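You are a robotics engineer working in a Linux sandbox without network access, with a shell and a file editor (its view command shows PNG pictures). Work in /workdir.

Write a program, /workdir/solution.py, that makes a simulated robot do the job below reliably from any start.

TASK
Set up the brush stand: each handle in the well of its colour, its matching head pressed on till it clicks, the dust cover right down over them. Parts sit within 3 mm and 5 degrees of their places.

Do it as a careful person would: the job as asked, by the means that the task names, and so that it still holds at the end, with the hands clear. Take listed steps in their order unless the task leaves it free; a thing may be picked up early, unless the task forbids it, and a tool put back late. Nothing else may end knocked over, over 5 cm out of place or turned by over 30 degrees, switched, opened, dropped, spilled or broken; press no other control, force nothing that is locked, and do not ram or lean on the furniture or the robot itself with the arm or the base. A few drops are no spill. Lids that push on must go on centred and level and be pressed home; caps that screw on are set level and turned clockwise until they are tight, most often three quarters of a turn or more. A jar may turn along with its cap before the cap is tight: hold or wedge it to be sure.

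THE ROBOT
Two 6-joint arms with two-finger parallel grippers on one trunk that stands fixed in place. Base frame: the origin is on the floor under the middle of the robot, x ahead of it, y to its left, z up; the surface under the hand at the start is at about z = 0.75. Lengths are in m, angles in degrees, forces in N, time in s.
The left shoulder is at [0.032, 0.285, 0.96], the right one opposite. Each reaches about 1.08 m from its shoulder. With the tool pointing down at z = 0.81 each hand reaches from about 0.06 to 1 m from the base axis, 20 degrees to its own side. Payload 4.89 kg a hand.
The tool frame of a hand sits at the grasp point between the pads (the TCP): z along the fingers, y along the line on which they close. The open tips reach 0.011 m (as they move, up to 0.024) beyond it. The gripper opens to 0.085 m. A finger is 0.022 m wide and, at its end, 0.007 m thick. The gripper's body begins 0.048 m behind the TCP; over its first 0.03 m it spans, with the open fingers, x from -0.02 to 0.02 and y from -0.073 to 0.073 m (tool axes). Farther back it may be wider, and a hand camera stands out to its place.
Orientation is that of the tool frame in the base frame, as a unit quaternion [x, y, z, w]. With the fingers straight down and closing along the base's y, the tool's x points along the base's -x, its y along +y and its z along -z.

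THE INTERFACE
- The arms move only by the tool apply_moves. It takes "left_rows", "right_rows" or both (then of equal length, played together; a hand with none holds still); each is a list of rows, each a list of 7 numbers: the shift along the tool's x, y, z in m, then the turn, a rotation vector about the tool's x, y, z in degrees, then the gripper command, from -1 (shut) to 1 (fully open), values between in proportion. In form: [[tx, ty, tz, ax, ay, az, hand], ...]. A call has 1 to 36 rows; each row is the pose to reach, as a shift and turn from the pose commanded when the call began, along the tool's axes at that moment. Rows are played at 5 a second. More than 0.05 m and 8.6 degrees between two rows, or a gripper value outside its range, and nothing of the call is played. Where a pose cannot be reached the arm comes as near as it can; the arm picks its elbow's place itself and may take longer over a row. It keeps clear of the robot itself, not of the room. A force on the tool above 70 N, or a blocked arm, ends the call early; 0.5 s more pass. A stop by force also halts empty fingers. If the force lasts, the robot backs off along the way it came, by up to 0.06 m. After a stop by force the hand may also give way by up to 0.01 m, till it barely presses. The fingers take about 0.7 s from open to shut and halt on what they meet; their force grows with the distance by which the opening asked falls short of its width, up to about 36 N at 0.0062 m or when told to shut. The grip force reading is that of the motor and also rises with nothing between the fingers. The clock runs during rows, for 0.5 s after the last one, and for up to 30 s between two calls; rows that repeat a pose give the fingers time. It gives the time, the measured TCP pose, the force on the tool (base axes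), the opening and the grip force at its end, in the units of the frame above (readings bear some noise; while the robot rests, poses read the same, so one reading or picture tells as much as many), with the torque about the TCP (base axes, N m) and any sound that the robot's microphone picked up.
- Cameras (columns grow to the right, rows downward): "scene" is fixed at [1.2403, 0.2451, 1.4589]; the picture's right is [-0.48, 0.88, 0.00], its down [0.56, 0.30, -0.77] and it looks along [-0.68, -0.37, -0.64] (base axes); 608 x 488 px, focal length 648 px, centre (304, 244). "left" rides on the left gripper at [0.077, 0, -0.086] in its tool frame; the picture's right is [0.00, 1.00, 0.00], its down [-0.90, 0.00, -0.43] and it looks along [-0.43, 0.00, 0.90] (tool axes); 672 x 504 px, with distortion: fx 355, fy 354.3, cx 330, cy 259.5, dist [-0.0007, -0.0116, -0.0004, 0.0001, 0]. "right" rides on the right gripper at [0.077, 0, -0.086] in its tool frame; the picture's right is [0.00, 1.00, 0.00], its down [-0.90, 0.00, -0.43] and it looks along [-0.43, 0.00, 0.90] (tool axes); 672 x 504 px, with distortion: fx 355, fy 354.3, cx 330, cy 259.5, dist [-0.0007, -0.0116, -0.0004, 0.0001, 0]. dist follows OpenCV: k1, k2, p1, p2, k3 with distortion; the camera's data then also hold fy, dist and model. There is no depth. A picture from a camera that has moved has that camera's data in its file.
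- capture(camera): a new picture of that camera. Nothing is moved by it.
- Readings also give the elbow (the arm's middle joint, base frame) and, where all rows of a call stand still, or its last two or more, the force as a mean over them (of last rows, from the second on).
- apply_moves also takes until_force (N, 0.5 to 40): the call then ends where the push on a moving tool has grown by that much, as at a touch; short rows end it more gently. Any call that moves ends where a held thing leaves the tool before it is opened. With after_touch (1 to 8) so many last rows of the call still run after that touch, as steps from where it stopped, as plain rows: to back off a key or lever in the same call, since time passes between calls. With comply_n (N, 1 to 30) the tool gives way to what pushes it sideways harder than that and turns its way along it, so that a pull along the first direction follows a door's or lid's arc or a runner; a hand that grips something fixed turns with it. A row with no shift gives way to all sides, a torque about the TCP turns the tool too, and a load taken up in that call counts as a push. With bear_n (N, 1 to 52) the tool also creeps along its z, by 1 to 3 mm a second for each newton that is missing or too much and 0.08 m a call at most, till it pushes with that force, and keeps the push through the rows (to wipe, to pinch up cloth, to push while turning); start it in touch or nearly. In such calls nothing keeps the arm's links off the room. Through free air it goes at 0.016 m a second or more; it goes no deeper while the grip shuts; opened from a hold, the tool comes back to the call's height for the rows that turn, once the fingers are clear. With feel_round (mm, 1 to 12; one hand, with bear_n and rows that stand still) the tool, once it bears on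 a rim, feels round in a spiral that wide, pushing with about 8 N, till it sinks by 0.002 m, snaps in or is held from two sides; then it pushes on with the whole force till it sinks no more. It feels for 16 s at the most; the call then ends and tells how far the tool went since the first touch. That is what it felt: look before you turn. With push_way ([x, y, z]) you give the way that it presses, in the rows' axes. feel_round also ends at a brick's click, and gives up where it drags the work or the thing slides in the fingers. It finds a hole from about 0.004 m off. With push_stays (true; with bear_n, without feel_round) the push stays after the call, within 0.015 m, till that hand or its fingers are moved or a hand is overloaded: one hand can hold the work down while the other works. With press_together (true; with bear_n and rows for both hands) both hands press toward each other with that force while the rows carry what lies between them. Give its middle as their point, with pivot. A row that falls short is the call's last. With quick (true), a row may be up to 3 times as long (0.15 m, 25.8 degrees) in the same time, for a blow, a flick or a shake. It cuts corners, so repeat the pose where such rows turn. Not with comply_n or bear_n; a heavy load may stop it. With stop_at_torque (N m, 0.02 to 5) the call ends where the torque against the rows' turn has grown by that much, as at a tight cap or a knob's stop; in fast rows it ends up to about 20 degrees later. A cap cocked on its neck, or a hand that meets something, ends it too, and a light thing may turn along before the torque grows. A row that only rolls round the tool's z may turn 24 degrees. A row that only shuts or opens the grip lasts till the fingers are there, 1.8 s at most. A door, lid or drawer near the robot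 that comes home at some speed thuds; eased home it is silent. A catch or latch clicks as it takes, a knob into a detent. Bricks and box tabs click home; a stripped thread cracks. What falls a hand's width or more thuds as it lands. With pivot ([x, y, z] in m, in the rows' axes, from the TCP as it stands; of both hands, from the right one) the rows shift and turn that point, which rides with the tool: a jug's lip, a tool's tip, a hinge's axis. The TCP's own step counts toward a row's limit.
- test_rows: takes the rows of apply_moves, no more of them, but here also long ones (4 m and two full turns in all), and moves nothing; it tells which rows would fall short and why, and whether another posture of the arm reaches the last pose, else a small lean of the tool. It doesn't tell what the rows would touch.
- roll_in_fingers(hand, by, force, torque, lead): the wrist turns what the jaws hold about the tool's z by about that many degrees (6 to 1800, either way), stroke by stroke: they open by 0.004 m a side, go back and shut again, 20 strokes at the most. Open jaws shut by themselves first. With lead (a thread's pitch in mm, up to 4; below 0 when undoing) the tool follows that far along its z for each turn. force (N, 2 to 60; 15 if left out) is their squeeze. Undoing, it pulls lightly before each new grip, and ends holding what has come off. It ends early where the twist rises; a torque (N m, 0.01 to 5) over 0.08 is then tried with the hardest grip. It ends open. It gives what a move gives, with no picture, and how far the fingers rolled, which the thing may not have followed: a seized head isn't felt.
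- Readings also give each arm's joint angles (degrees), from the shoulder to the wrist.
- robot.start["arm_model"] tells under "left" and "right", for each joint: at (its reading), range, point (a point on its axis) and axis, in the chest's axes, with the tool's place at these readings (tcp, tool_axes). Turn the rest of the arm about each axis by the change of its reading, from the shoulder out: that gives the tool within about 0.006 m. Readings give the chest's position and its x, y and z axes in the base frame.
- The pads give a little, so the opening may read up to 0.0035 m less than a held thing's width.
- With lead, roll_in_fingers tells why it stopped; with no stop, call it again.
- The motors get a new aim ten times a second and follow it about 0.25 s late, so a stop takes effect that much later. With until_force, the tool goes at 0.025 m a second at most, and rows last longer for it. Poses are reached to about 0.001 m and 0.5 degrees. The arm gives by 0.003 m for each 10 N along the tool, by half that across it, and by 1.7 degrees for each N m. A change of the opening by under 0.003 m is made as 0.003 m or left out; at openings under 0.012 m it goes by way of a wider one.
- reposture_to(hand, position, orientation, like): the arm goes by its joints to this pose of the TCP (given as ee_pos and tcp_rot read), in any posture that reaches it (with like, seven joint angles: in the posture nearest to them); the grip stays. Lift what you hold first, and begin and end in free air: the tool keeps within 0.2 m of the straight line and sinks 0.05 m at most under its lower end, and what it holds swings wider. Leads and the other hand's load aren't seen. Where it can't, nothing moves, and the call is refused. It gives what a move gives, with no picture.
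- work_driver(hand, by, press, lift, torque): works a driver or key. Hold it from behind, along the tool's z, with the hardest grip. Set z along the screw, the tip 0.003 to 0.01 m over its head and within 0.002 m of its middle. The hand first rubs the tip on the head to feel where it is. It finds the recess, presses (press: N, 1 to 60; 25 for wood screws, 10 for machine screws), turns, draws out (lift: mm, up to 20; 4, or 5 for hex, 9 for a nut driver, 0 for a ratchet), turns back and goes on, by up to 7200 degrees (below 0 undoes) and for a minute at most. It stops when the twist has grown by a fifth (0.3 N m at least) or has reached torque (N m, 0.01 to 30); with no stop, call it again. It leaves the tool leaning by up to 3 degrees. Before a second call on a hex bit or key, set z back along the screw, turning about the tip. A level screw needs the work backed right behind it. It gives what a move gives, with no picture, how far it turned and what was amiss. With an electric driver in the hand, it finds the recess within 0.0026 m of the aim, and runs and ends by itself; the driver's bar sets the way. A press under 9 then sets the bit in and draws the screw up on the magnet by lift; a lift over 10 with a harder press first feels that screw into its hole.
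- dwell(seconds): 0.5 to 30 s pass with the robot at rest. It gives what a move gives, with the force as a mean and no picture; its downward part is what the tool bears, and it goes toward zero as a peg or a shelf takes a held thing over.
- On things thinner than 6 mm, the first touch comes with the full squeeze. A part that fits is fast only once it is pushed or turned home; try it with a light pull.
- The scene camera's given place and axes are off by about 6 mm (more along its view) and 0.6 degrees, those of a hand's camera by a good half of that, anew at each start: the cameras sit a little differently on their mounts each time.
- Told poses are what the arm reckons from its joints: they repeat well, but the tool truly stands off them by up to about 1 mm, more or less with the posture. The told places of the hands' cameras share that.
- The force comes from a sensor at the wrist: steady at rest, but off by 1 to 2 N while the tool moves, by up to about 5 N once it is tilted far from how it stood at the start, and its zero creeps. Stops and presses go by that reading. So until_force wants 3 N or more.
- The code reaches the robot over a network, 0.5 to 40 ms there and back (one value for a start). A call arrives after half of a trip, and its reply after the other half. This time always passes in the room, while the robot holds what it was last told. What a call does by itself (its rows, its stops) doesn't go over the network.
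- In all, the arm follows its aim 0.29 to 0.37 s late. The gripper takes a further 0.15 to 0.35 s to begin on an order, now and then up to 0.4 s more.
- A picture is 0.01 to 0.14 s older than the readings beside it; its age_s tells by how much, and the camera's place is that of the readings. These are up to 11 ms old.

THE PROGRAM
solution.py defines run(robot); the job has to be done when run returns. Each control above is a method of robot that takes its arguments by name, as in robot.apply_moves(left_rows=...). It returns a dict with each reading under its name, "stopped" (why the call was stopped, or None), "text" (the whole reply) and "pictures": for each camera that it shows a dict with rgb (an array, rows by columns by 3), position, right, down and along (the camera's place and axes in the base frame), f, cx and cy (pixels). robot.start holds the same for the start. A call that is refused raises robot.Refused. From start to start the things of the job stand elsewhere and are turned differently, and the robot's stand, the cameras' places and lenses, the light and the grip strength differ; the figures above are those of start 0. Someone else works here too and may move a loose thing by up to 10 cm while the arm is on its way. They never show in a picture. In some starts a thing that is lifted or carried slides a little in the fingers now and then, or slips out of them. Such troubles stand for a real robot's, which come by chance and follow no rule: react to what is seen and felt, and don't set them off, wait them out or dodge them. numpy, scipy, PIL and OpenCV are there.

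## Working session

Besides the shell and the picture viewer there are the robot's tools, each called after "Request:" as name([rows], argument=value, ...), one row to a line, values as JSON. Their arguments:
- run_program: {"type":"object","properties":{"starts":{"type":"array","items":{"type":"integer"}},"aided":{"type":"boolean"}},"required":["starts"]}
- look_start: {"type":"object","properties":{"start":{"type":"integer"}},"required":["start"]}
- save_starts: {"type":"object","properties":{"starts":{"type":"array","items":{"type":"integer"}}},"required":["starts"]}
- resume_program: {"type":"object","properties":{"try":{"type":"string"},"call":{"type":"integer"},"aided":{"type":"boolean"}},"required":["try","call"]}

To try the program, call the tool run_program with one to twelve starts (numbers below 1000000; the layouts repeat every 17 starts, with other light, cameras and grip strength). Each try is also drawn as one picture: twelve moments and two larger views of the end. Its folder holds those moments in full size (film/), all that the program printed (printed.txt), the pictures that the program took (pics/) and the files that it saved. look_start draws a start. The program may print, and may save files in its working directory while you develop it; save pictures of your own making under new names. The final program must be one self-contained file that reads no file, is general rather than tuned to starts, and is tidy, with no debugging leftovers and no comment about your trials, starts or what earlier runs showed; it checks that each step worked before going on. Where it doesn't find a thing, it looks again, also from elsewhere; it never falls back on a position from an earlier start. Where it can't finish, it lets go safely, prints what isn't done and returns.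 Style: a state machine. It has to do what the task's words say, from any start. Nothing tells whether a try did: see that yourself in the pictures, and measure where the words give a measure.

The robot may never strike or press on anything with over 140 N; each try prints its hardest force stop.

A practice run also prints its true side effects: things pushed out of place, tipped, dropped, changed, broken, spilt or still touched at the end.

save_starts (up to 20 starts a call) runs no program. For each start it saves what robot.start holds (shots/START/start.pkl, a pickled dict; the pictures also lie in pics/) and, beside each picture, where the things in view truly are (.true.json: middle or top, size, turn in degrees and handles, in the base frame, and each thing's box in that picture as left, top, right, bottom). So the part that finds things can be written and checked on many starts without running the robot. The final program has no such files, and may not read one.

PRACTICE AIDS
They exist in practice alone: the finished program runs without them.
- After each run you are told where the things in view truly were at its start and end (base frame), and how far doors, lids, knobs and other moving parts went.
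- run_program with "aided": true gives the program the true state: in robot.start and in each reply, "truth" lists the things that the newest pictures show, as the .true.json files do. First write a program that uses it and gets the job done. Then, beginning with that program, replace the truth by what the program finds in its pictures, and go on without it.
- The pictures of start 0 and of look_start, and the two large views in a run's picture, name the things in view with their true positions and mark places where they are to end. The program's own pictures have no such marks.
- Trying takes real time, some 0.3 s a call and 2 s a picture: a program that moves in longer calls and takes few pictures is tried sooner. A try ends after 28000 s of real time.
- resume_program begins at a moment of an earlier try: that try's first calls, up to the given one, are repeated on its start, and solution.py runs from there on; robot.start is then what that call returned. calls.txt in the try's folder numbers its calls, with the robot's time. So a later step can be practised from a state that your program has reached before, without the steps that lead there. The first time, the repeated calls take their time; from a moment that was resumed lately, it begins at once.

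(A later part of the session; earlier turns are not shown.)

```bash
cd /workdir/dev; cat p20_robot.py | head -5 >/dev/null; cat p45_boxes.py p50_room.py
```

```text
# ---------------------------------------------------------------- finding the head board and the cover

def rectangle_sides(size, counts):
    """Points (along, across) on a rectangle's four sides and the outward way of each."""
    points, ways = [], []
    for k, sign in itertools.product((0, 1), (-1, 1)):
        way, side = sign * np.eye(2)[1 - k], np.linspace(-0.46, 0.46, counts[k]) * size[k]
        points.append(np.outer(side, np.eye(2)[k]) + way * size[1 - k] / 2)
        ways.append(np.tile(way, (counts[k], 1)))
    return np.concatenate(points), np.concatenate(ways)


def beige(view):
    def make():
        rgb = view.balanced()
        value = rgb.max(axis=2)
        return ramp((rgb[..., 0] - rgb[..., 2]) / (value + 0.01), 0.03, 0.08) * ramp(value, 0.25, 0.4)
    return view.cached("beige", make)


def find_board(views, table_z):
    """The board of the heads: a light oblong of known size on the dark table."""
    points, ways = rectangle_sides(BOARD_SIZE, (9, 4))
    offsets = np.concatenate([points - 0.005 * ways, points + 0.009 * ways])
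    weights = np.repeat([1, -1], len(points)) / len(points)
    plan = Plan(views[0].at_height(views[0].centre - [0, 50], table_z + BOARD_RIM)[0], 0.25)
    seen = sum(plan.of(view, view.free()) for view in views)
    light = sum(plan.of(view, beige(view) * view.free()) for view in views) / np.maximum(seen, 1)
    score, centre, yaw = plan.best(light, offsets, weights, np.arange(0, 180, 3))
    return fit_board(views, Slab(centre, yaw)) if score > 0.55 else None


def fit_board(views, board):
    """The board, moved so that its rim lies on the pictures' edges; None where they are not there."""
    points, ways = rectangle_sides(BOARD_SIZE, (24, 10))

    def posed(x):
        return Slab(np.array([x[0], x[1], board.centre[2]]), x[2])

    def misfit(x):
        return np.concatenate([dot(view.project(posed(x).at(*points[good].T)) - edges, normals)[:, 0]
                               for view, good, edges, normals in found])

    x = np.array([*board.centre[:2], board.yaw])
    for reach in (8, 4, 2):
        rim, found = posed(x).at(*points.T), []
        out = posed(x).at(*ways.T) - posed(x).centre
        for view in views:
            pixels, normals = outline_normals(view, rim, np.cross(UP, out), out)
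            edges, fall = find_edges(view.hsv()[2], pixels, normals, reach)
            good = (fall > 0.06) & (dot(view.eye - rim, out)[:, 0] < 0.015) & (sample(view.free(), pixels) > 0.99)
            found.append((view, good, edges[good], normals[good]))
        used = np.concatenate([np.abs(ways[good]) for _, good, _, _ in found]).sum(axis=0)
        if used[0] < 4 or used[1] < 12:
            return None
        x = least_squares(misfit, x, loss="cauchy", f_scale=reach / 4, x_scale=[1e-3, 1e-3, 1]).x
    return posed(x) if np.mean(np.abs(misfit(x)) < 1.2) > 0.6 else None


def knob_outline(view, knob):
    """Points on the outline of the cover's knob, with their outward ways."""
    ways, top = RING @ frame_along(knob.axis).T, knob.at(KNOB_HEIGHT)
    near = dot(ways, view.eye - top) > KNOB_RADIUS
    return np.where(near, knob.base + KNOB_RADIUS * ways, top - 0.001 * knob.axis + (KNOB_RADIUS - 0.0004) * ways), ways


def knob_likeness(view, knob):
    pixels = view.project(knob_outline(view, knob)[0])
    middle = pixels.mean(axis=0)
    core, rim, outside = (sample(view.mask("gold"), middle + (pixels - middle) * k).mean() for k in (0.4, 0.8, 1.3))
    return (core + rim) / 2 - outside


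def knob_edges(view, knob, reach):
    """The points of the knob's outline that the picture shows clearly, with their edge pixels and normals."""
    points, ways = knob_outline(view, knob)
    side = facing(view.eye, knob.base, knob.axis, KNOB_HEIGHT)[1]
    flank = knob.at(np.linspace(0.003, KNOB_HEIGHT - 0.003, 6))
    tangents = np.concatenate([np.cross(knob.axis, ways), np.tile(knob.axis, (12, 1))])
    ways = np.concatenate([ways, np.repeat([side, -side], 6, axis=0)])
    points = np.concatenate([points, flank + KNOB_RADIUS * side, flank - KNOB_RADIUS * side])
    pixels, normals = outline_normals(view, points, tangents, ways)
    edges, fall = find_edges(view.strength("gold") * not_cloth(view), pixels, normals, reach)
    good = (fall > 0.03) & (sample(view.free(), pixels) > 0.99)
    return points[good], edges[good], normals[good]


def fit_knob(views, knob, lean_slack):
    """The knob, moved so that its outline lies on the pictures' edges, or None; the slack is the doubt in its lean."""
    def posed(x):
        axis = unit([*x[3:5], 1.0])
        return Rod(KNOB, x[:3] - KNOB_HEIGHT / 2 * axis, axis)

    def misfit(x):
        moved = posed(x)
        swing = Rot.from_rotvec(np.cross(knob.axis, moved.axis)).as_matrix()
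        errors = [dot(view.project(moved.base + (points - knob.base) @ swing.T) - edges, normals)[:, 0] + x[5]
                  for view, (points, edges, normals) in found]
        return np.concatenate(errors + [[(x[2] - height) / 0.01, x[5]], x[3:5] / lean_slack])

    x = np.array([*knob.at(KNOB_HEIGHT / 2), 0.0, 0.0, 0.0])
    height = x[2]
    for reach in (7, 5, 4, 2.5):
        found = [(view, knob_edges(view, knob, reach)) for view in views]
        if sum(len(edges[0]) for _, edges in found) < 25:
            return None
        x = least_squares(misfit, x, loss="cauchy", f_scale=reach / 4, x_scale=[1e-3] * 3 + [0.05] * 2 + [1]).x
        knob = posed(x)
    return knob


def not_cloth(view):
    """0 where a pixel is yellower than gold."""
    return view.cached("not cloth", lambda: 1 - ramp(view.hsv()[0], 45, 49) * (view.hsv()[0] < 90))


def cover_edges(cover):
    """The edges of the cover's clear body, outside and inside, as pairs of corners."""
    corners = np.array(list(itertools.product((-0.5, 0.5), (-0.5, 0.5), (0, 1))))
    pairs = np.array([(a, b) for a, b in itertools.combinations(corners, 2) if np.sum(a != b) == 1])
    edges = np.concatenate([pairs * (np.array([*COVER_SIZE, COVER_HEIGHT]) - inset) for inset in COVER_INSETS])
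    return cover.at(*np.moveaxis(edges - (KNOB_HEIGHT + COVER_HEIGHT) * UP, -1, 0))


def edge_support(view, ends, play):
    """For straight edges given by their ends: how steadily the brightness steps across each, within play pixels."""
    light = view.cached("light", lambda: np.log(view.balanced().mean(axis=2) + 0.08))
    line = view.project(ends[:, :1] + np.linspace(0.04, 0.96, 48)[:, None] * (ends[:, 1:] - ends[:, :1]))
    along = np.gradient(line, axis=1)
    normals = unit(np.stack([along[..., 1], -along[..., 0]], axis=-1))
    profile = sample(light, line[:, :, None] + normals[:, :, None] * np.arange(-play - 1, play + 1.1, 0.5)[:, None])
    steps = np.tanh((profile[..., 4:] - profile[..., :-4]) / 0.12) * (sample(view.free(), line) > 0.99)[..., None]
    support = np.abs(steps.reshape(len(ends), 6, 8, -1).mean(axis=2)).mean(axis=1).max(axis=1)
    return support * ramp(np.linalg.norm(line[:, -1] - line[:, 0], axis=1), 0, 200)


def cover_support(views, cover, play):
    """How well the pictures show the cover's edges."""
    edges = cover_edges(cover)
    return np.mean([edge_support(view, edges, play).sum() for view in views])


def fit_cover(views, cover, drops, turns):
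    """Of the given drops and turns of the cover, those that suit its edges best, and how well these show."""
    def tried(drops, turns, play):
        grid = np.array(list(itertools.product(drops, turns)))
        covers = [replace(cover, centre=cover.centre - drop * UP, yaw=cover.yaw + turned) for drop, turned in grid]
        return grid, np.array([cover_support(views, moved, play) for moved in covers])

    grid, scores = tried(drops, turns, 3)
    drop, turned = grid[np.argmax(scores)]
    grid, scores = tried(drop + np.linspace(-0.0015, 0.0015, 7), turned + np.linspace(-2, 2, 21), 1.5)
    return *np.average(grid, axis=0, weights=np.maximum(scores - 0.93 * scores.max(), 1e-9)), scores.max()


def fit_lean(views, cover):
    """The cover, swung about its knob until its edges show best, and how well they show."""
    random, middle = np.random.default_rng(0), knob_of(cover).at(KNOB_HEIGHT / 2)
    for sigma, play in [(0.05, 7), (0.035, 5), (0.02, 3), (0.012, 2), (0.006, 1.5)]:
        swung = Rot.from_rotvec(random.normal(0, sigma, (80, 3))).as_matrix() @ cover.axes()
        covers = [Slab(middle + KNOB_HEIGHT / 2 * axes[:, 2], azimuth(axes[:, 0]), up=axes[:, 2]) for axes in swung]
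        cover = max([cover] + covers, key=lambda option: cover_support(views, option, play))
    return cover, cover_support(views, cover, 1.5)


def find_cover(views, top_z):
    """The cover by its gold knob, whose top is expected near the given height, and by its faint edges."""
    def with_body(knob):
        cover = Slab(knob.at(KNOB_HEIGHT), 0.0, up=knob.axis)
        _, cover.yaw, support = fit_cover(views, cover, [0.0], np.arange(0.0, 180.0, 2.0))
        return cover, support

    guesses = [Rod(KNOB, view.at_height(pixel, z - 0.008)[0] - 0.014 * UP, UP) for view in views
               for pixel, _ in view.blobs("gold", 150) for z in top_z + np.array([-0.03, -0.01, 0.0, 0.015, 0.03])]
    scores = [second_best([knob_likeness(view, guess) for view in views]) for guess in guesses]
    if not guesses or max(scores) < 0.2:
        return None
    plumb, leaning = (fit_knob(views, guesses[int(np.argmax(scores))], slack) for slack in (1e-5, 1.0))
    cover, support = with_body(replace(plumb, axis=UP)) if plumb else (None, 0.0)
    if leaning and len(views) > 1:
        other, better = fit_lean(views, with_body(leaning)[0])
        if better > 1.15 * support and angle_between(other.up, UP) > 1.5:
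            cover, support = other, better
    return cover if support > (4.0 if len(views) > 1 else 2.0) else None


def follow_held_cover(view, load):
    """Correct the load if the picture shows that the cover has slid or turned in the fingers; tells whether so."""
    drop, turned, support = fit_cover([view], load.cover(view.position, view.rotation),
                                      np.arange(-0.0015, 0.015, 0.0015), np.arange(-14, 14.1, 0.8))
    slid = support > 3.0 and (drop > 0.002 or abs(turned) > 0.9)
    if slid:
        load.slide_down(drop)
        load.side = turn(load.rod.axis, turned) @ load.side
    return slid


def has_left(view, rod, others):
    """Whether a picture shows that a part is no longer in its place, which the other things must not hide."""
    if rod.shape == KNOB:
        return knob_likeness(view, rod) < 0.25
    points = rod_outline(view, rod, first_seen(rod))[0]
    if len(points) < 20 or np.sum(sample(view.free(), view.project(points)) > 0.99) < 20:
        return False
    sights = points[:, None] + unit(view.eye - points)[:, None] * np.arange(0.008, 0.1, 0.004)[:, None]
    return np.mean(distances(others, sights).min(axis=1) < 0.001) < 0.2 and agreement([view], rod) < 0.3


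# ---------------------------------------------------------------- what stands on the table

Solid = namedtuple("Solid", "centre axes half radius")


def capsule(start, end, radius):
    length = np.linalg.norm(end - start)
    return Solid((start + end) / 2, frame_along((end - start) / length if length else UP), UP * length / 2, radius)


def block(slab, size, low, high, along=0.0, across=0.0):
    """A box that is turned like the slab, between two heights above its centre."""
    return Solid(slab.at(along, across, (low + high) / 2), slab.axes(), np.array([*size, high - low]) / 2, 0.0)


def rod_solids(rod, tuft_margin):
    shape = rod.shape
    if not shape.tuft_radius:
        return [capsule(rod.at(0.004), rod.at(shape.length - 0.004), shape.radius)]
    widest = shape.length - shape.tuft_radius
    neck = (shape.gold_end + widest) / 2
    return [capsule(rod.at(0.004), rod.at(shape.gold_end), shape.radius + 0.0005),
            capsule(rod.at(neck), rod.at(neck), (shape.gold_radius + shape.tuft_radius) / 2 + tuft_margin),
            capsule(rod.at(widest), rod.at(widest), shape.tuft_radius + tuft_margin)]


def knob_of(cover):
    return Rod(KNOB, cover.at(0.0, up=-KNOB_HEIGHT), cover.up)


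def distances(solids, points):
    """From each point to the nearest of the solids; negative inside."""
    points = np.asarray(points, np.float32)
    flat, nearest = points.reshape(-1, 3).T.copy(), np.full(points.size // 3, np.inf, np.float32)
    for centre, axes, half, radius in solids:
        outside = np.abs(np.float32(axes.T) @ flat - np.float32(centre @ axes)[:, None]) - np.float32(half)[:, None]
        beyond = np.sqrt(np.square(np.maximum(outside, 0)).sum(axis=0))
        np.minimum(nearest, beyond + np.minimum(outside.max(axis=0), 0) - radius, out=nearest)
    return nearest.reshape(points.shape[:-1])


def body_balls(hand, opening, positions, rotations, load=None):
    """The arm, the hand and its load as balls: their centres at each tool pose, and their radii."""
    riding = hand_balls(round(opening, 3))
    riding = np.concatenate([riding, load.balls()]) if load else riding
    centres = positions[..., None, :] + riding[:, :3] @ np.swapaxes(rotations, -1, -2)
    centres = np.concatenate([centres, posture(hand, positions, rotations).balls], axis=-2)
    return np.float32(centres), np.append(riding[:, 3], ARM_RADII)


def clearance(solids, centres, radii):
    """For each pose, the least distance of its balls from the solids."""
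    return (distances(solids, centres) - radii).min(axis=-1)


class Room:
    """Where the things of the job were last seen."""

    def __init__(self):
        self.table_z = TABLE_Z
        self.stand = self.board = self.cover = self.cover_home = None
        self.rods = {}
        self.cups = {}
        self.seated = {}
        self.unseen_height = 0.0

    def set_stand(self, stand):
        self.stand, self.table_z = stand, stand.centre[2] - STAND_HEIGHT

    def seat(self, shape):
        """A part's place in the finished stand, as its handle was seen to stand there."""
        if shape == KNOB:
            return Rod(KNOB, self.stand.centre + (COVER_HEIGHT - WELL_DEPTH) * UP, UP)
        foot = self.stand.well(shape.colour) - WELL_DEPTH * UP + self.seated.get(HANDLES[shape.colour], 0.0)
        return Rod(shape, foot + (shape.kind == "head") * HANDLES[shape.colour].body_end * UP, UP)

    def place_of(self, shape):
        if shape == KNOB:
            return self.cover and knob_of(self.cover)
        return self.seat(shape) if shape in self.seated else self.rods.get(shape)

    def is_home(self, shape):
        """Whether a part was last seen in its seat."""
        rod, seat = self.place_of(shape), self.seat(shape)
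        error = rod.at(shape.body_end) - seat.at(shape.body_end)
        if shape == KNOB:
            turned = wrap(self.cover.yaw - self.stand.yaw, 180)
            return np.linalg.norm(error) < 0.005 and abs(error[2]) < 0.0028 and abs(turned) < 5
        return np.linalg.norm(error) < 0.003 and abs(error[2]) < 0.0022 and angle_between(rod.axis, UP) < 5

    def cover_in_the_way(self):
        """Whether the cover has come to rest by the stand, or on it without being right down."""
        return bool(self.cover and self.cover_home and not self.is_home(KNOB) and self.near_stand(knob_of(self.cover)))

    def near_stand(self, rod):
        """Whether a part may be caught in the stand or among its brushes."""
        apart = np.linalg.norm((self.stand.wells() - rod.base)[:, :2], axis=1).min()
        return apart < (0.14 if rod.shape == KNOB else 0.012)

    def set_seated(self, shape):
        self.rods.pop(shape, None)
        self.seated[shape] = np.zeros(3)

    def pick_up(self, shape):
        self.rods.pop(shape, None)
        if shape == KNOB:
            self.cover_home, self.cover = self.cover_home or self.cover, None

    def put_down(self, load, position, rotation):
        rod = load.rod.carried(position, rotation)
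        if rod.shape == KNOB:
            self.cover = load.cover(position, rotation)
        elif rod.shape not in self.seated:
            self.rods[rod.shape] = rod

    def handle_board(self):
        """The board that the handles stood on, by the row of its cups."""
        if len(self.cups) < 2:
            return None
        feet = np.array(list(self.cups.values()))
        row = Slab(feet.mean(axis=0), azimuth(np.linalg.svd(feet - feet.mean(axis=0))[2][0]) % 180)
        return Slab(row.at(0.0, -CUPS_AHEAD), row.yaw)

    def landmarks(self):
        """Points that are known to lie over the table."""
        points = [rod.base for rod in self.rods.values()]
        for slab, size in [(self.stand, FLANGE_SIZE), (self.board, BOARD_SIZE), (self.cover, COVER_SIZE),
                           (self.handle_board(), HANDLE_BOARD_SIZE)]:
            if slab:
                points += list(slab.at(*rectangle_sides(size, (2, 0))[0].T))
        return np.array(points)

    def solids(self, *without):
        """Everything to keep clear of, but for the given parts. Drawers may stand out under the table's edge."""
        front = self.landmarks()[:, 0].min() - 0.09 if self.stand else 0.0
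        table = Slab(np.array([front + 1.0, 0.0, self.table_z]), 0.0)
        return [block(table, (2.0, 4.0), -1.0, 0.0), block(table, (4.0, 4.0), -1.0, -0.03)] + self.things(*without)

    def things(self, *without):
        solids = []
        if self.stand:
            solids += [block(self.stand, BLOCK_SIZE, -STAND_HEIGHT, 0.0),
                       block(self.stand, FLANGE_SIZE, -STAND_HEIGHT, -WELL_DEPTH)]
        if self.board:
            (length, width), floor = BOARD_SIZE, BOARD_FLOOR - BOARD_RIM
            solids.append(block(self.board, BOARD_SIZE, -BOARD_RIM, floor))
            for sign in (-1, 1):
                solids += [block(self.board, (length, 0.005), floor, 0.0005, across=sign * (width / 2 - 0.0022)),
                           block(self.board, (0.005, width), floor, 0.0005, along=sign * (length / 2 - 0.0022))]
            pegs = self.board.at(PEG_PITCH * np.arange(-2, 3), 0.0, floor)
            solids += [capsule(peg, peg + (PEG_TOP - BOARD_FLOOR - 0.003) * UP, 0.004) for peg in pegs]
        if handle_board := self.handle_board():
            solids.append(block(handle_board, HANDLE_BOARD_SIZE, -BOARD_FLOOR, 0.0))
            solids += [capsule(foot, foot + 0.014 * UP, 0.013) for foot in self.cups.values()]
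        if self.cover and KNOB not in without:
            solids += self.cover_solids()
        for shape in {**self.rods, **self.seated}:
            if shape not in (*without, KNOB):
                solids += rod_solids(self.place_of(shape), -0.0005 if shape in self.seated else 0.001)
        return solids

    def cover_solids(self):
        return [block(self.cover, COVER_SIZE, -KNOB_HEIGHT - COVER_HEIGHT, -KNOB_HEIGHT),
                capsule(*knob_of(self.cover).at([0.0, KNOB_HEIGHT - 0.008]), KNOB_RADIUS + 0.002)]

    def bounds(self):
        """Where the hands have no business: among things not yet found, and behind the things of the job."""
        bounds = [block(Slab(self.table_z * UP, 0.0), (4.0, 4.0), -1.0, self.unseen_height)] * bool(self.unseen_height)
        if self.stand:
            rear = [*self.stand.wells(), *(rod.base for rod in self.rods.values())]
            rear += [cover.centre for cover in (self.cover, self.cover_home) if cover]
            wall = Slab(np.array([max(point[0] for point in rear) + 0.55, 0.0, self.table_z]), 0.0)
            bounds.append(block(wall, (1.0, 4.0), 0.0, 1.0))
        return bounds
```

```bash
cd /workdir/dev; cat p60_arm.py p70_plan.py
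```

```text
# ---------------------------------------------------------------- moving an arm

class Trouble(Exception):
    """A step did not go as it should."""


@dataclass
class Load:
    """What a hand holds, in its tool frame. The side is the cover's long way."""
    rod: Rod
    side: np.ndarray
    width: float

    def foot(self):
        """The middle of the end that goes first into the seat."""
        return self.rod.at(-COVER_HEIGHT * (self.rod.shape == KNOB))

    def cover(self, position, rotation):
        """The held cover in the base frame."""
        return Slab(position + rotation @ self.rod.at(KNOB_HEIGHT), azimuth(rotation @ self.side))

    def slide_down(self, distance):
        self.rod.base = self.rod.at(-distance)

    def balls(self):
        shape = self.rod.shape
        if shape == KNOB:
            half = np.array([*COVER_SIZE, 0.0]) / 2
            axes = np.stack([self.side, np.cross(self.rod.axis, self.side), self.rod.axis])
            points = self.rod.base + box_points(np.array([-half - COVER_HEIGHT * UP, half]), 0.02) @ axes
            return np.column_stack([points, np.zeros(len(points))])
        s = np.linspace(shape.radius, shape.length - max(shape.radius, shape.tuft_radius), 9)
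        return np.column_stack([self.rod.at(s), np.linspace(shape.radius, max(shape.radius, shape.tuft_radius), 9)])


class Arm:
    """One arm with its hand camera. The aim is the pose last commanded, from which rows are counted."""

    def __init__(self, robot, hand, room):
        self.robot, self.hand, self.room = robot, hand, room
        self.snaps = 0
        self.take_readings(robot.start)
        self.aim, self.aim_rotation = self.position, self.rotation
        self.opening = FULL_OPENING
        self.camera = Camera(robot.start["pictures"][hand], self.position, self.rotation)
        self.calibrated = False
        self.load = None

    def take_readings(self, reply):
        self.position = np.array(reply[f"{self.hand}_ee_pos"], float)
        self.rotation = Rot.from_quat(reply[f"{self.hand}_tcp_rot"]).as_matrix()
        self.width = reply[f"{self.hand}_gripper_width"]
        self.snaps += "heard: snap" in reply["text"]

    def natural_yaw(self, point):
        return azimuth(point - ARM_BASE * MIRROR[self.hand])

    def holds(self):
        """Whether the fingers still stand apart on something."""
        return self.opening == 0 and self.width > 0.005

    def view(self):
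        picture = self.robot.capture(camera=self.hand)["pictures"][self.hand]
        return View(picture, self.camera, self.position, self.rotation, self.width)

    def play(self, positions, rotations, **options):
        """Send poses as the rows of one call; gives the reason why it was stopped, if it was."""
        shifts = (positions - self.aim) @ self.aim_rotation
        turns = Rot.from_matrix(self.aim_rotation.T @ rotations).as_rotvec(degrees=True)
        rows = np.column_stack([shifts, turns, np.full(len(shifts), 2 * self.opening / FULL_OPENING - 1)])
        reply = self.robot.apply_moves(**{f"{self.hand}_rows": rows.tolist()}, **options)
        self.take_readings(reply)
        self.aim, self.aim_rotation = positions[-1], rotations[-1]
        return reply["stopped"]

    def follow_readings(self):
        """Take the aim to be the measured pose or, if only a joint's friction parts them, to be nearer to it."""
        shift, swing = self.position - self.aim, Rot.from_matrix(self.rotation @ self.aim_rotation.T).as_rotvec()
        share = 0.4 if np.linalg.norm(shift) < 0.0015 and np.linalg.norm(swing) < 0.011 else 1.0
        self.aim = self.aim + share * shift
        self.aim_rotation = Rot.from_rotvec(share * swing).as_matrix() @ self.aim_rotation

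    def check_load(self):
        if self.load and not self.holds():
            raise Trouble(f"the {self.load.rod.shape} slipped out of the fingers")

    def follow(self, positions, rotations):
        """Go through poses in free air and come to rest at the last."""
        while len(positions):
            turned = Rot.from_matrix(self.aim_rotation.T @ rotations[:34]).magnitude()
            count = int(np.argmax(np.append(turned, np.pi) > 2.5))
            rows = [*range(count)] + [count - 1] * 2 * (count == len(positions))
            allowed = 0.006 + 0.03 * np.linalg.norm(positions[count - 1] - self.aim)
            stopped = self.play(positions[rows], rotations[rows])
            astray = np.linalg.norm(self.position - self.aim) > allowed
            self.follow_readings()
            self.check_load()
            if stopped or astray:
                raise Trouble(f"the {self.hand} arm did not get through: {stopped or 'it fell short'}")
            positions, rotations = positions[count:], rotations[count:]

    def line(self, position, rotation, step):
        rotation = self.aim_rotation if rotation is None else rotation
        swing = Rot.from_matrix(rotation @ self.aim_rotation.T).as_rotvec()
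        count = int(np.ceil(max(np.linalg.norm(position - self.aim) / step, np.linalg.norm(swing) / 0.1, 1)))
        parts = np.arange(1, count + 1)[:, None] / count
        return self.aim + parts * (position - self.aim), Rot.from_rotvec(parts * swing).as_matrix() @ self.aim_rotation

    def move(self, position, rotation=None, step=0.02):
        self.follow(*self.line(position, rotation, step))

    def touch(self, position, force, step=0.003):
        """Go straight toward a position until the push has grown by the force; tells whether it met something."""
        start, way = self.aim, unit(position - self.aim)
        positions, rotations = self.line(position, None, step)
        for rows in np.array_split(np.arange(len(positions)), -(-len(positions) // 36)):
            stopped = self.play(positions[rows], rotations[rows], until_force=force)
            touched = bool(stopped) and "was asked" in stopped
            if touched:
                self.aim = start + way * ((self.position - start) @ way)
            elif stopped:
                self.follow_readings()
            self.check_load()
            if touched:
                return True
            if stopped:
                raise Trouble(f"the {self.hand} arm did not get through: {stopped}")
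        held_back = (position - self.position) @ way > 0.0025
        if held_back:
            self.move(self.position)
        return held_back

    def set_opening(self, opening):
        self.opening = float(np.clip(opening, 0, FULL_OPENING))
        self.play(np.tile(self.aim, (5, 1)), np.tile(self.aim_rotation, (5, 1, 1)))

    def balls(self, positions, rotations, opening=None):
        opening = (self.load.width if self.load else self.opening) if opening is None else opening
        return body_balls(self.hand, opening, positions, rotations, self.load)

    def path(self, corners, rotation):
        """Poses along straight legs; on the second one the wrist's joints turn evenly to the new rotation."""
        step, degrees = (0.022, 5.5) if self.load else (0.04, 7.5)
        ends = posture(self.hand, np.array(corners[1:3]), np.array([self.aim_rotation, rotation])).wrist_angles
        fine = rotations_from(self.hand, np.linspace(*ends, 41))
        swept = 40 * np.degrees(Rot.from_matrix(np.swapaxes(fine[:-1], 1, 2) @ fine[1:]).magnitude().max())
        positions, angles = [], []
        for leg, (start, end) in enumerate(zip(corners, corners[1:])):
            count = int(np.ceil(max(np.linalg.norm(end - start) / step, (leg == 1) * max(swept / degrees, 1))))
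            positions.append(np.linspace(start, end, count + 1)[1:])
            angles.append(np.linspace(ends[int(leg > 1)], ends[int(leg > 0)], count + 1)[1:])
        return np.concatenate(positions), rotations_from(self.hand, np.concatenate(angles))

    def ways(self, start, end):
        """Corners of ways between two points, the better ones first.

        A load may drop, so it is kept low and away from the table's edge."""
        low, high = sorted([start[2], end[2]])
        levels, edge = high + np.array([0.0, 0.015, 0.03, 0.06, 0.1, 0.15, 0.2]), 0.0
        if self.load:
            levels = np.append(np.arange(low, high - 0.015, 0.02), levels)
            edge = min(start[0], end[0], self.room.landmarks()[:, 0].min() + 0.04)
        ways = [] if self.load else [(0.0, [start, start, end, end])]
        for level, *backs in itertools.product(levels, (0.0, 0.05, 0.12), (0.0, 0.045, 0.065, 0.09, 0.15)):
            first, last = (np.array([*point[:2], level]) - back * heading(self.natural_yaw(point) / 2)
                           for point, back in zip((start, end), backs))
            beyond_edge = max(edge - min(first[0], last[0]), 0.0)
            cost = level * (3 if self.load else 1) + 3 * backs[0] + backs[1] + 12 * beyond_edge
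            ways.append((cost, [start, first, last, np.array([*last[:2], max(level, end[2])]), end]))
        return [corners for _, corners in sorted(ways, key=lambda way: way[0])]

    def travel(self, position, rotation, opening=None):
        """Go to a pose by a way that keeps clear of everything known, setting the opening as it goes.

        What is nearer than the margin at either end may be that near there, but less and less so on the way."""
        def gaps(positions, rotations):
            balls = self.balls(positions, rotations, None if opening is None else max(opening, self.opening))
            return np.array([clearance([solid], *balls) for solid in solids])

        solids, margin = self.room.solids() + self.room.bounds(), 0.015 if self.load else 0.02
        ends = np.array([self.aim, position])
        at_ends = gaps(ends, np.array([self.aim_rotation, rotation]))[:, None]
        best = (-0.55, None)
        for corners in self.ways(*ends):
            positions, rotations = self.path(corners, rotation)
            if np.all(np.isfinite(posture(self.hand, positions, rotations).strain)):
                gone = np.linalg.norm(positions[:, None] - ends, axis=2)
                wanted = np.minimum((at_ends - 0.001 + 0.1 * gone).min(axis=2), margin)
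                spare = np.min((gaps(positions, rotations) - wanted) / np.maximum(np.abs(wanted), 0.002))
                best = max(best, (spare, (positions, rotations)), key=lambda item: item[0])
                if spare >= 0:
                    break
        if best[1] is None:
            raise Trouble(f"the {self.hand} arm has no free way")
        self.opening = self.opening if opening is None else opening
        self.follow(*best[1])

    def viewpoints(self, target, wishes, part=None, opening=0.03):
        """For each wish (yaw, pitch, distance) the nearest free pose from which the camera sees the target."""
        grid = np.array(list(itertools.product(self.natural_yaw(target) + np.arange(-90, 91, 15),
                                               (-15, 0, 15, 28, 40, 50), (0.16, 0.19, 0.23, 0.28, 0.35, 0.44))))
        rotations = np.array([tool_rotation(yaw, pitch) for yaw, pitch, _ in grid])
        lean = np.radians(CAMERA_LEAN - 7)
        sights = rotations @ np.array([-np.sin(lean), 0.0, np.cos(lean)])
        positions = target - grid[:, 2:] * sights - rotations @ CAMERA_PLACE
        costs = posture(self.hand, positions, rotations).strain
        near = np.flatnonzero(np.isfinite(costs))
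        rays = target - sights[near, None] * np.arange(0.012, 0.15, 0.006)[:, None]
        costs[near] += 4 * (1 - ramp(distances(self.room.solids(part), rays).min(axis=1), -0.004, 0.006))
        poses, solids = [], self.room.solids() + self.room.bounds()
        for wish in wishes:
            total = costs + np.linalg.norm((grid - wish) / [25, 18, 0.07], axis=1)
            order = np.argsort(total)[:min(len(near), 120)]
            for batch in np.array_split(order, 10):
                free = batch[clearance(solids, *self.balls(positions[batch], rotations[batch], opening)) > 0.022]
                if len(free):
                    poses.append((positions[free[0]], rotations[free[0]]))
                    costs = costs + 4 * (1 - ramp(np.linalg.norm(sights - sights[free[0]], axis=1), 0.15, 0.55))
                    break
        return poses

    def look(self, target, wishes, part=None):
        """Pictures of a target from near the wished viewpoints."""
        opening = None if self.load else 0.03
        views = []
        for position, rotation in self.viewpoints(target, wishes, part, opening):
            self.travel(position, rotation, opening)
            views.append(self.view())
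        return views

    def park(self):
        position, rotation = np.array([0.5, -0.46, 1.08]) * MIRROR[self.hand], tool_rotation(0.0, 5.0)
        if np.linalg.norm(position - self.aim) > 0.01:
            self.travel(position, rotation)


# ---------------------------------------------------------------- choosing how to hold a part

APPROACH, FINGER_GAP, ROLL, RELAYING_COST = 0.045, 0.004, 0.012, 3.5
LIFT = {"handle": 0.04, "head": 0.025, "cover": 0.025}
HOVER = {"handle": 0.05, "head": 0.035, "cover": 0.158}


@dataclass
class Grasp:
    """A tool pose from which to close on a rod. One that is not final only serves to lay the rod down anew."""
    position: np.ndarray
    rotation: np.ndarray
    width: float
    cost: float
    gap: float = FINGER_GAP
    final: bool = True

    @property
    def opening(self):
        return self.width + 2 * self.gap

    def likeness(self, other):
        apart = np.linalg.norm(self.position - other.position) / 0.006
        return np.exp(-apart ** 2 - (np.linalg.norm(self.rotation - other.rotation) / 0.3) ** 2)


def side_grasp(rod, out, lean, bite, s, cost, gap=FINGER_GAP):
    """Fingers that come from the side out, lean degrees off the rod, and end at s, bite beyond its axis."""
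    cos, sin, width = np.cos(np.radians(lean)), np.sin(np.radians(lean)), 2 * rod.shape.radius
    x, z = cos * out - sin * rod.axis, -cos * rod.axis - sin * out
    position = rod.at(s) - (bite - PAD_WIDTH / 2 * abs(cos)) * out - tip_depth(width) * z
    return Grasp(position, np.column_stack([x, np.cross(z, x), z]), width, cost, gap)


def upright_grasps(rod):
    """Heads are held by the sleeve, under their bristles; handles above the depth of the well."""
    lowest, deepest, leans = {"handle": (0.044, 0.016, {35: 0.0, 45: 0.1, 55: 0.3}),
                              "head": (0.002, 0.008, {55: 0.0, 62: 0.2, 47: 0.3}),
                              "cover": (0.003, 0.015, {25: 0.0, 35: 0.1, 45: 0.3, 55: 0.6})}[rod.shape.kind]
    for (lean, cost), yaw in itertools.product(leans.items(), range(-80, 81, 10)):
        out = unit(np.cross(rod.axis, heading(yaw + 90)))
        bite = min(PAD_WIDTH * np.cos(np.radians(lean)) - 0.001, deepest)
        s = lowest + PAD_WIDTH / 2 * np.sin(np.radians(lean))
        yield side_grasp(rod, out, lean, bite, s, cost + abs(yaw) / 300, FINGER_GAP + 0.003 * (rod.shape == KNOB))


def lying_grasps(rod, leans, shifting=False):
    """From above, with the fingertips as near to what the rod lies on as they can go."""
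    out = -frame_along(rod.axis)[:, 0]
    if rod.shape.kind == "head":
        places = {0.006: 0.0, 0.003: 0.2, 0.009: 0.2, 0.0: 0.6, **dict.fromkeys((-0.005, 0.014, 0.02) * shifting, 0.7)}
    else:
        places = {0.045: 0.0, 0.054: 0.4, 0.063: 0.8, **dict.fromkeys((0.005, 0.02, 0.035, 0.075) * shifting, 0.5)}
    for (lean, lean_cost), (s, place_cost), gap in itertools.product(leans.items(), places.items(), (0.004, 0.002)):
        deepest = min(height_over_support(rod, s + 0.009 * np.sign(90 - lean)) - 0.0008, 0.008)
        for bite in (deepest, 0.0035):
            cost = lean_cost + place_cost + 200 * (FINGER_GAP - gap) + 400 * max(0.0055 - bite, 0)
            yield side_grasp(rod, out, lean, bite, s, cost, gap)


def end_grasps(rod):
    """A lying head between its two ends, for where something stands close beside it."""
    down, length = frame_along(rod.axis)[:, 0], rod.shape.length
    depth = min(height_over_support(rod, 0.0) - 0.0015, height_over_support(rod, length) - 0.0015, 0.005)
    asides = (0.0, -0.004, 0.004, -0.007, 0.007, -0.009, 0.009)
    for aside, skew, lean in itertools.product(asides, (0, -7, 7), (0, -20, 20)):
        rotation = turn(down, skew) @ turn(rod.axis, lean) @ np.column_stack([np.cross(rod.axis, down), rod.axis, down])
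        corner = PAD_WIDTH / 2 * abs(rotation[:, 0] @ down) + aside * (rotation[:, 0] @ down)
        bite = (depth - corner) / (rotation[:, 2] @ down)
        if bite > 0.002:
            position = rod.at(length / 2) + rotation @ [aside, 0.0, bite - tip_depth(length)]
            yield Grasp(position, rotation, length, 1.0 + 80 * abs(aside) + abs(skew) / 25 + abs(lean) / 50)


def shifting_grasps(rod):
    """Holds that serve only to lay a rod down elsewhere."""
    grasps = list(lying_grasps(rod, {90: 0.0, 75: 0.1, 105: 0.1, 60: 0.3, 120: 0.3, 42: 0.7, 138: 0.7}, shifting=True))
    if rod.shape.kind == "head":
        grasps += end_grasps(rod)
    return grasps + [replace(grasp, rotation=grasp.rotation * [-1, -1, 1]) for grasp in grasps]


def load_of(rod, room, position, rotation, width):
    """The rod as it lies in fingers that have closed on it at this pose and drawn it to their middle."""
    held = rod.relative(position, rotation)
    if abs(held.axis[1]) > 0.7:
        held.base = held.base - held.at(rod.shape.length / 2) * [0, 1, 0]
        side = rotation.T @ np.cross(UP, rod.axis)
    else:
        held = Rod(rod.shape, held.base * [1, 0, 1], unit(held.axis * [1, 0, 1]))
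        side = rotation.T @ room.cover.axes()[:, 0] if rod.shape == KNOB else np.array([0.0, 1.0, 0.0])
        side = side if rod.upright else side * np.sign(rotation[:, 1] @ np.cross(UP, rod.axis))
    return Load(held, unit(side - held.axis * (side @ held.axis)), width)


def carrying_poses(load, bases, axes, sides):
    """The tool poses at which the load has these bases, axes and sides."""
    axes, sides = np.broadcast_arrays(axes, sides)
    rotations = (np.stack([sides, np.cross(axes, sides), axes], axis=-1)
                 @ np.stack([load.side, np.cross(load.rod.axis, load.side), load.rod.axis]))
    return bases - rotations @ load.rod.base, rotations


def visit_costs(hand, solids, width, gap, positions, rotations, rise):
    """What it costs to be at poses, to leave them backward with open fingers and straight up with closed ones."""
    backward = positions[:, None] - rotations[:, None, :, 2] * np.array([0.0, 0.005, 0.02, APPROACH])[:, None]
    upward = positions[:, None] + UP * np.array([0.004, 0.35 * rise, 0.7 * rise, rise])[:, None]
    turns = np.repeat(rotations[:, None], 4, axis=1)
    costs = 2 * np.maximum(posture(hand, backward, turns).strain, posture(hand, upward, turns).strain).max(axis=1)
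    for opening, places, first in [(width + 2 * gap, backward, 1), (width + 0.001, upward, 0)]:
        near = np.isfinite(costs)
        if near.any():
            free = clearance(solids, *body_balls(hand, opening, places[near], turns[near]))
            costs[near] += np.where(free.min(axis=1) > 0.0002, 1 - ramp(free[:, first:].min(axis=1), 0, 0.005), np.inf)
    return costs


def plan_standing(hand, room, load, place, yaw):
    """The best way to stand the load in a place that is turned by yaw: its cost, the place and the load's side."""
    shape = load.rod.shape
    yaws = yaw + np.array([0.0, 180.0]) if shape == KNOB else np.arange(10.0, 171.0, 8.0)
    positions, rotations = carrying_poses(load, place.base, UP, heading(yaws))
    solids = room.solids(shape) if shape.kind != "head" else room.solids(shape, HANDLES[shape.colour])
    costs = visit_costs(hand, solids + room.bounds(), load.width, FINGER_GAP, positions, rotations,
                        HOVER[shape.kind]) + np.abs(wrap(yaws - yaw, 180)) / 150
    return costs.min(), place, heading(yaws[np.argmin(costs)])


def plan_placing(hand, room, load):
    return plan_standing(hand, room, load, room.seat(load.rod.shape), room.stand.yaw)


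def free_spots(room, shape):
    """The roomiest spots of the table before the stand, some way apart from one another."""
    landmarks = room.landmarks()
    low, high = landmarks.min(axis=0), landmarks.max(axis=0)
    spots = np.array(list(itertools.product(np.arange(low[0] + 0.03, max(room.stand.centre[0], low[0] + 0.06), 0.02),
                                            np.arange(low[1], high[1], 0.02), [room.table_z + shape.radius])))
    space = np.minimum(distances(room.things(shape), spots), 0.03 + shape.length / 2)
    merit, chosen = space - 0.03 * np.linalg.norm(spots - room.stand.centre, axis=1), []
    for _ in range(6):
        chosen.append(spots[np.argmax(merit)])
        merit = merit - 0.01 * (np.linalg.norm(spots - chosen[-1], axis=1) < 0.05)
        merit[np.all(spots == chosen[-1], axis=1)] = -np.inf
    return np.array(chosen)


def plan_laying(hand, room, load):
    """Where to put the load down so that it is easy to take again: cost, place and side."""
    shape = load.rod.shape
    if shape == KNOB:
        return plan_standing(hand, room, load, knob_of(room.cover_home), room.cover_home.yaw)
    spots, solids = free_spots(room, shape), room.solids(shape) + room.bounds()
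    rise = np.arcsin((shape.tuft_radius - shape.radius) / (shape.length - shape.tuft_radius)) * (shape.kind == "head")
    yaws = np.tile(np.arange(0.0, 360.0, 30.0), len(spots))
    axes, sides = heading(yaws) * np.cos(rise) + UP * np.sin(rise), heading(yaws + 90)
    bases = np.repeat(spots, 12, axis=0) - axes * shape.length / 2
    bases[:, 2] = room.table_z + shape.radius
    positions, rotations = carrying_poses(load, bases + 0.012 * UP, axes, sides)
    costs = visit_costs(hand, solids, load.width, FINGER_GAP, positions, rotations, 0.03)
    space = distances(room.things(shape), bases[:, None] + axes[:, None] * np.linspace(0, shape.length, 5)[:, None])
    costs += 3 * (1 - ramp(space.min(axis=1) - shape.radius, 0.0, 0.02))
    retakes = [next(lying_grasps(Rod(shape, base, axis), {60: 0.0})) for base, axis in zip(bases, axes)]
    positions, rotations = (np.array([getattr(grasp, name) for grasp in retakes]) for name in ("position", "rotation"))
    costs += np.min([visit_costs(other, solids, 0.014, FINGER_GAP, positions + 0.002 * UP, rotations, 0.03)
                     + (other != hand) for other in MIRROR], axis=0) + np.abs(np.abs(wrap(yaws)) - 100) / 200
    best = int(np.argmin(costs))
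    return costs[best], Rod(shape, bases[best], axes[best]), sides[best]


def best_grasp(hand, room, rod, grasps, plan_release, failed):
    """The cheapest of the grasps, counting what follows them and their likeness to failed ones, or None."""
    solids = room.solids(rod.shape) + room.bounds()
    for width, gap in {(grasp.width, grasp.gap) for grasp in grasps}:
        alike = [grasp for grasp in grasps if (grasp.width, grasp.gap) == (width, gap)]
        costs = visit_costs(hand, solids, width, gap, np.array([grasp.position for grasp in alike]),
                            np.array([grasp.rotation for grasp in alike]), LIFT[rod.shape.kind])
        for grasp, cost in zip(alike, costs):
            grasp.cost += cost + 1.5 * sum(grasp.likeness(other) for other in failed)
    best, placing = None, {}
    for grasp in sorted(grasps, key=lambda grasp: grasp.cost):
        if grasp.cost >= (best.cost if best else np.inf):
            break
        load = load_of(rod, room, grasp.position, grasp.rotation, grasp.width)
        key = tuple(np.round([*load.rod.axis, *load.side], 1))
        if key not in placing:
            placing[key] = plan_release(hand, room, load)[0]
        grasp.cost += placing[key]
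        if grasp.cost < (best.cost if best else np.inf):
            best = grasp
    return best


def plan_grasp(hand, room, rod, failed):
    """The best grasp, or None."""
    def direct():
        return list(upright_grasps(rod) if rod.upright else lying_grasps(rod, {58: 0.0, 52: 0.2, 65: 0.1, 72: 0.4}))

    in_the_way = rod.shape == KNOB and room.cover_in_the_way()
    best = None if in_the_way else best_grasp(hand, room, rod, direct(), plan_placing, failed)
    if best and best.cost < RELAYING_COST:
        return best
    shifting = [replace(grasp, cost=grasp.cost + RELAYING_COST, final=False)
                for grasp in (direct() if rod.upright else shifting_grasps(rod))]
    options = [best, best_grasp(hand, room, rod, shifting, plan_laying, failed)]
    return min(filter(None, options), key=lambda grasp: grasp.cost, default=None)


def rolling_strokes(rod, way):
    """Shut fingertips on a lying rod, leaning back or aside, and the strokes that roll it the given way."""
    for part, sign, back, aside in itertools.product((0.5, 0.15, 0.85), (1, -1), (0, 12, 24), (0, -20, 20, -40, 40)):
        face = turn(np.cross(UP, way), back) @ np.column_stack([way, np.cross(-UP, way), -UP])
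        rotation = face @ turn([1, 0, 0], aside) * [sign, sign, 1]
        contact = rod.at(part * rod.shape.body_end) - rod.shape.radius * face[:, 2]
        position = contact - ROLL / 2 * face[:, 0] - rotation @ [0.0, 0.0075 * np.sign(aside) * sign, tip_depth(0)]
        yield back / 20 + abs(aside) / 50 + abs(part - 0.5), position, rotation, ROLL * (way + face[:, 0])


def plan_rolling(hand, room, rod):
    """How to roll a lying rod into the open: cost, tool pose and stroke."""
    side, line = frame_along(rod.axis)[:, 1], rod.at(np.linspace(0, rod.shape.length, 5))
    solids, best = room.solids(rod.shape) + room.bounds(), (np.inf, None, None, None)
    for way in (side, -side):
        space = distances(room.things(rod.shape), line + ROLL * way).min() - rod.shape.radius
        if space > 0.003:
            costs, starts, rotations, strokes = map(np.array, zip(*rolling_strokes(rod, way)))
            costs += sum(visit_costs(hand, solids, 0.0, 0.0, at, rotations, 0.03) for at in (starts, starts + strokes))
            options = zip(costs - 300 * min(space, 0.015), starts, rotations, strokes)
            best = min(best, *options, key=lambda option: option[0])
    return best
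```

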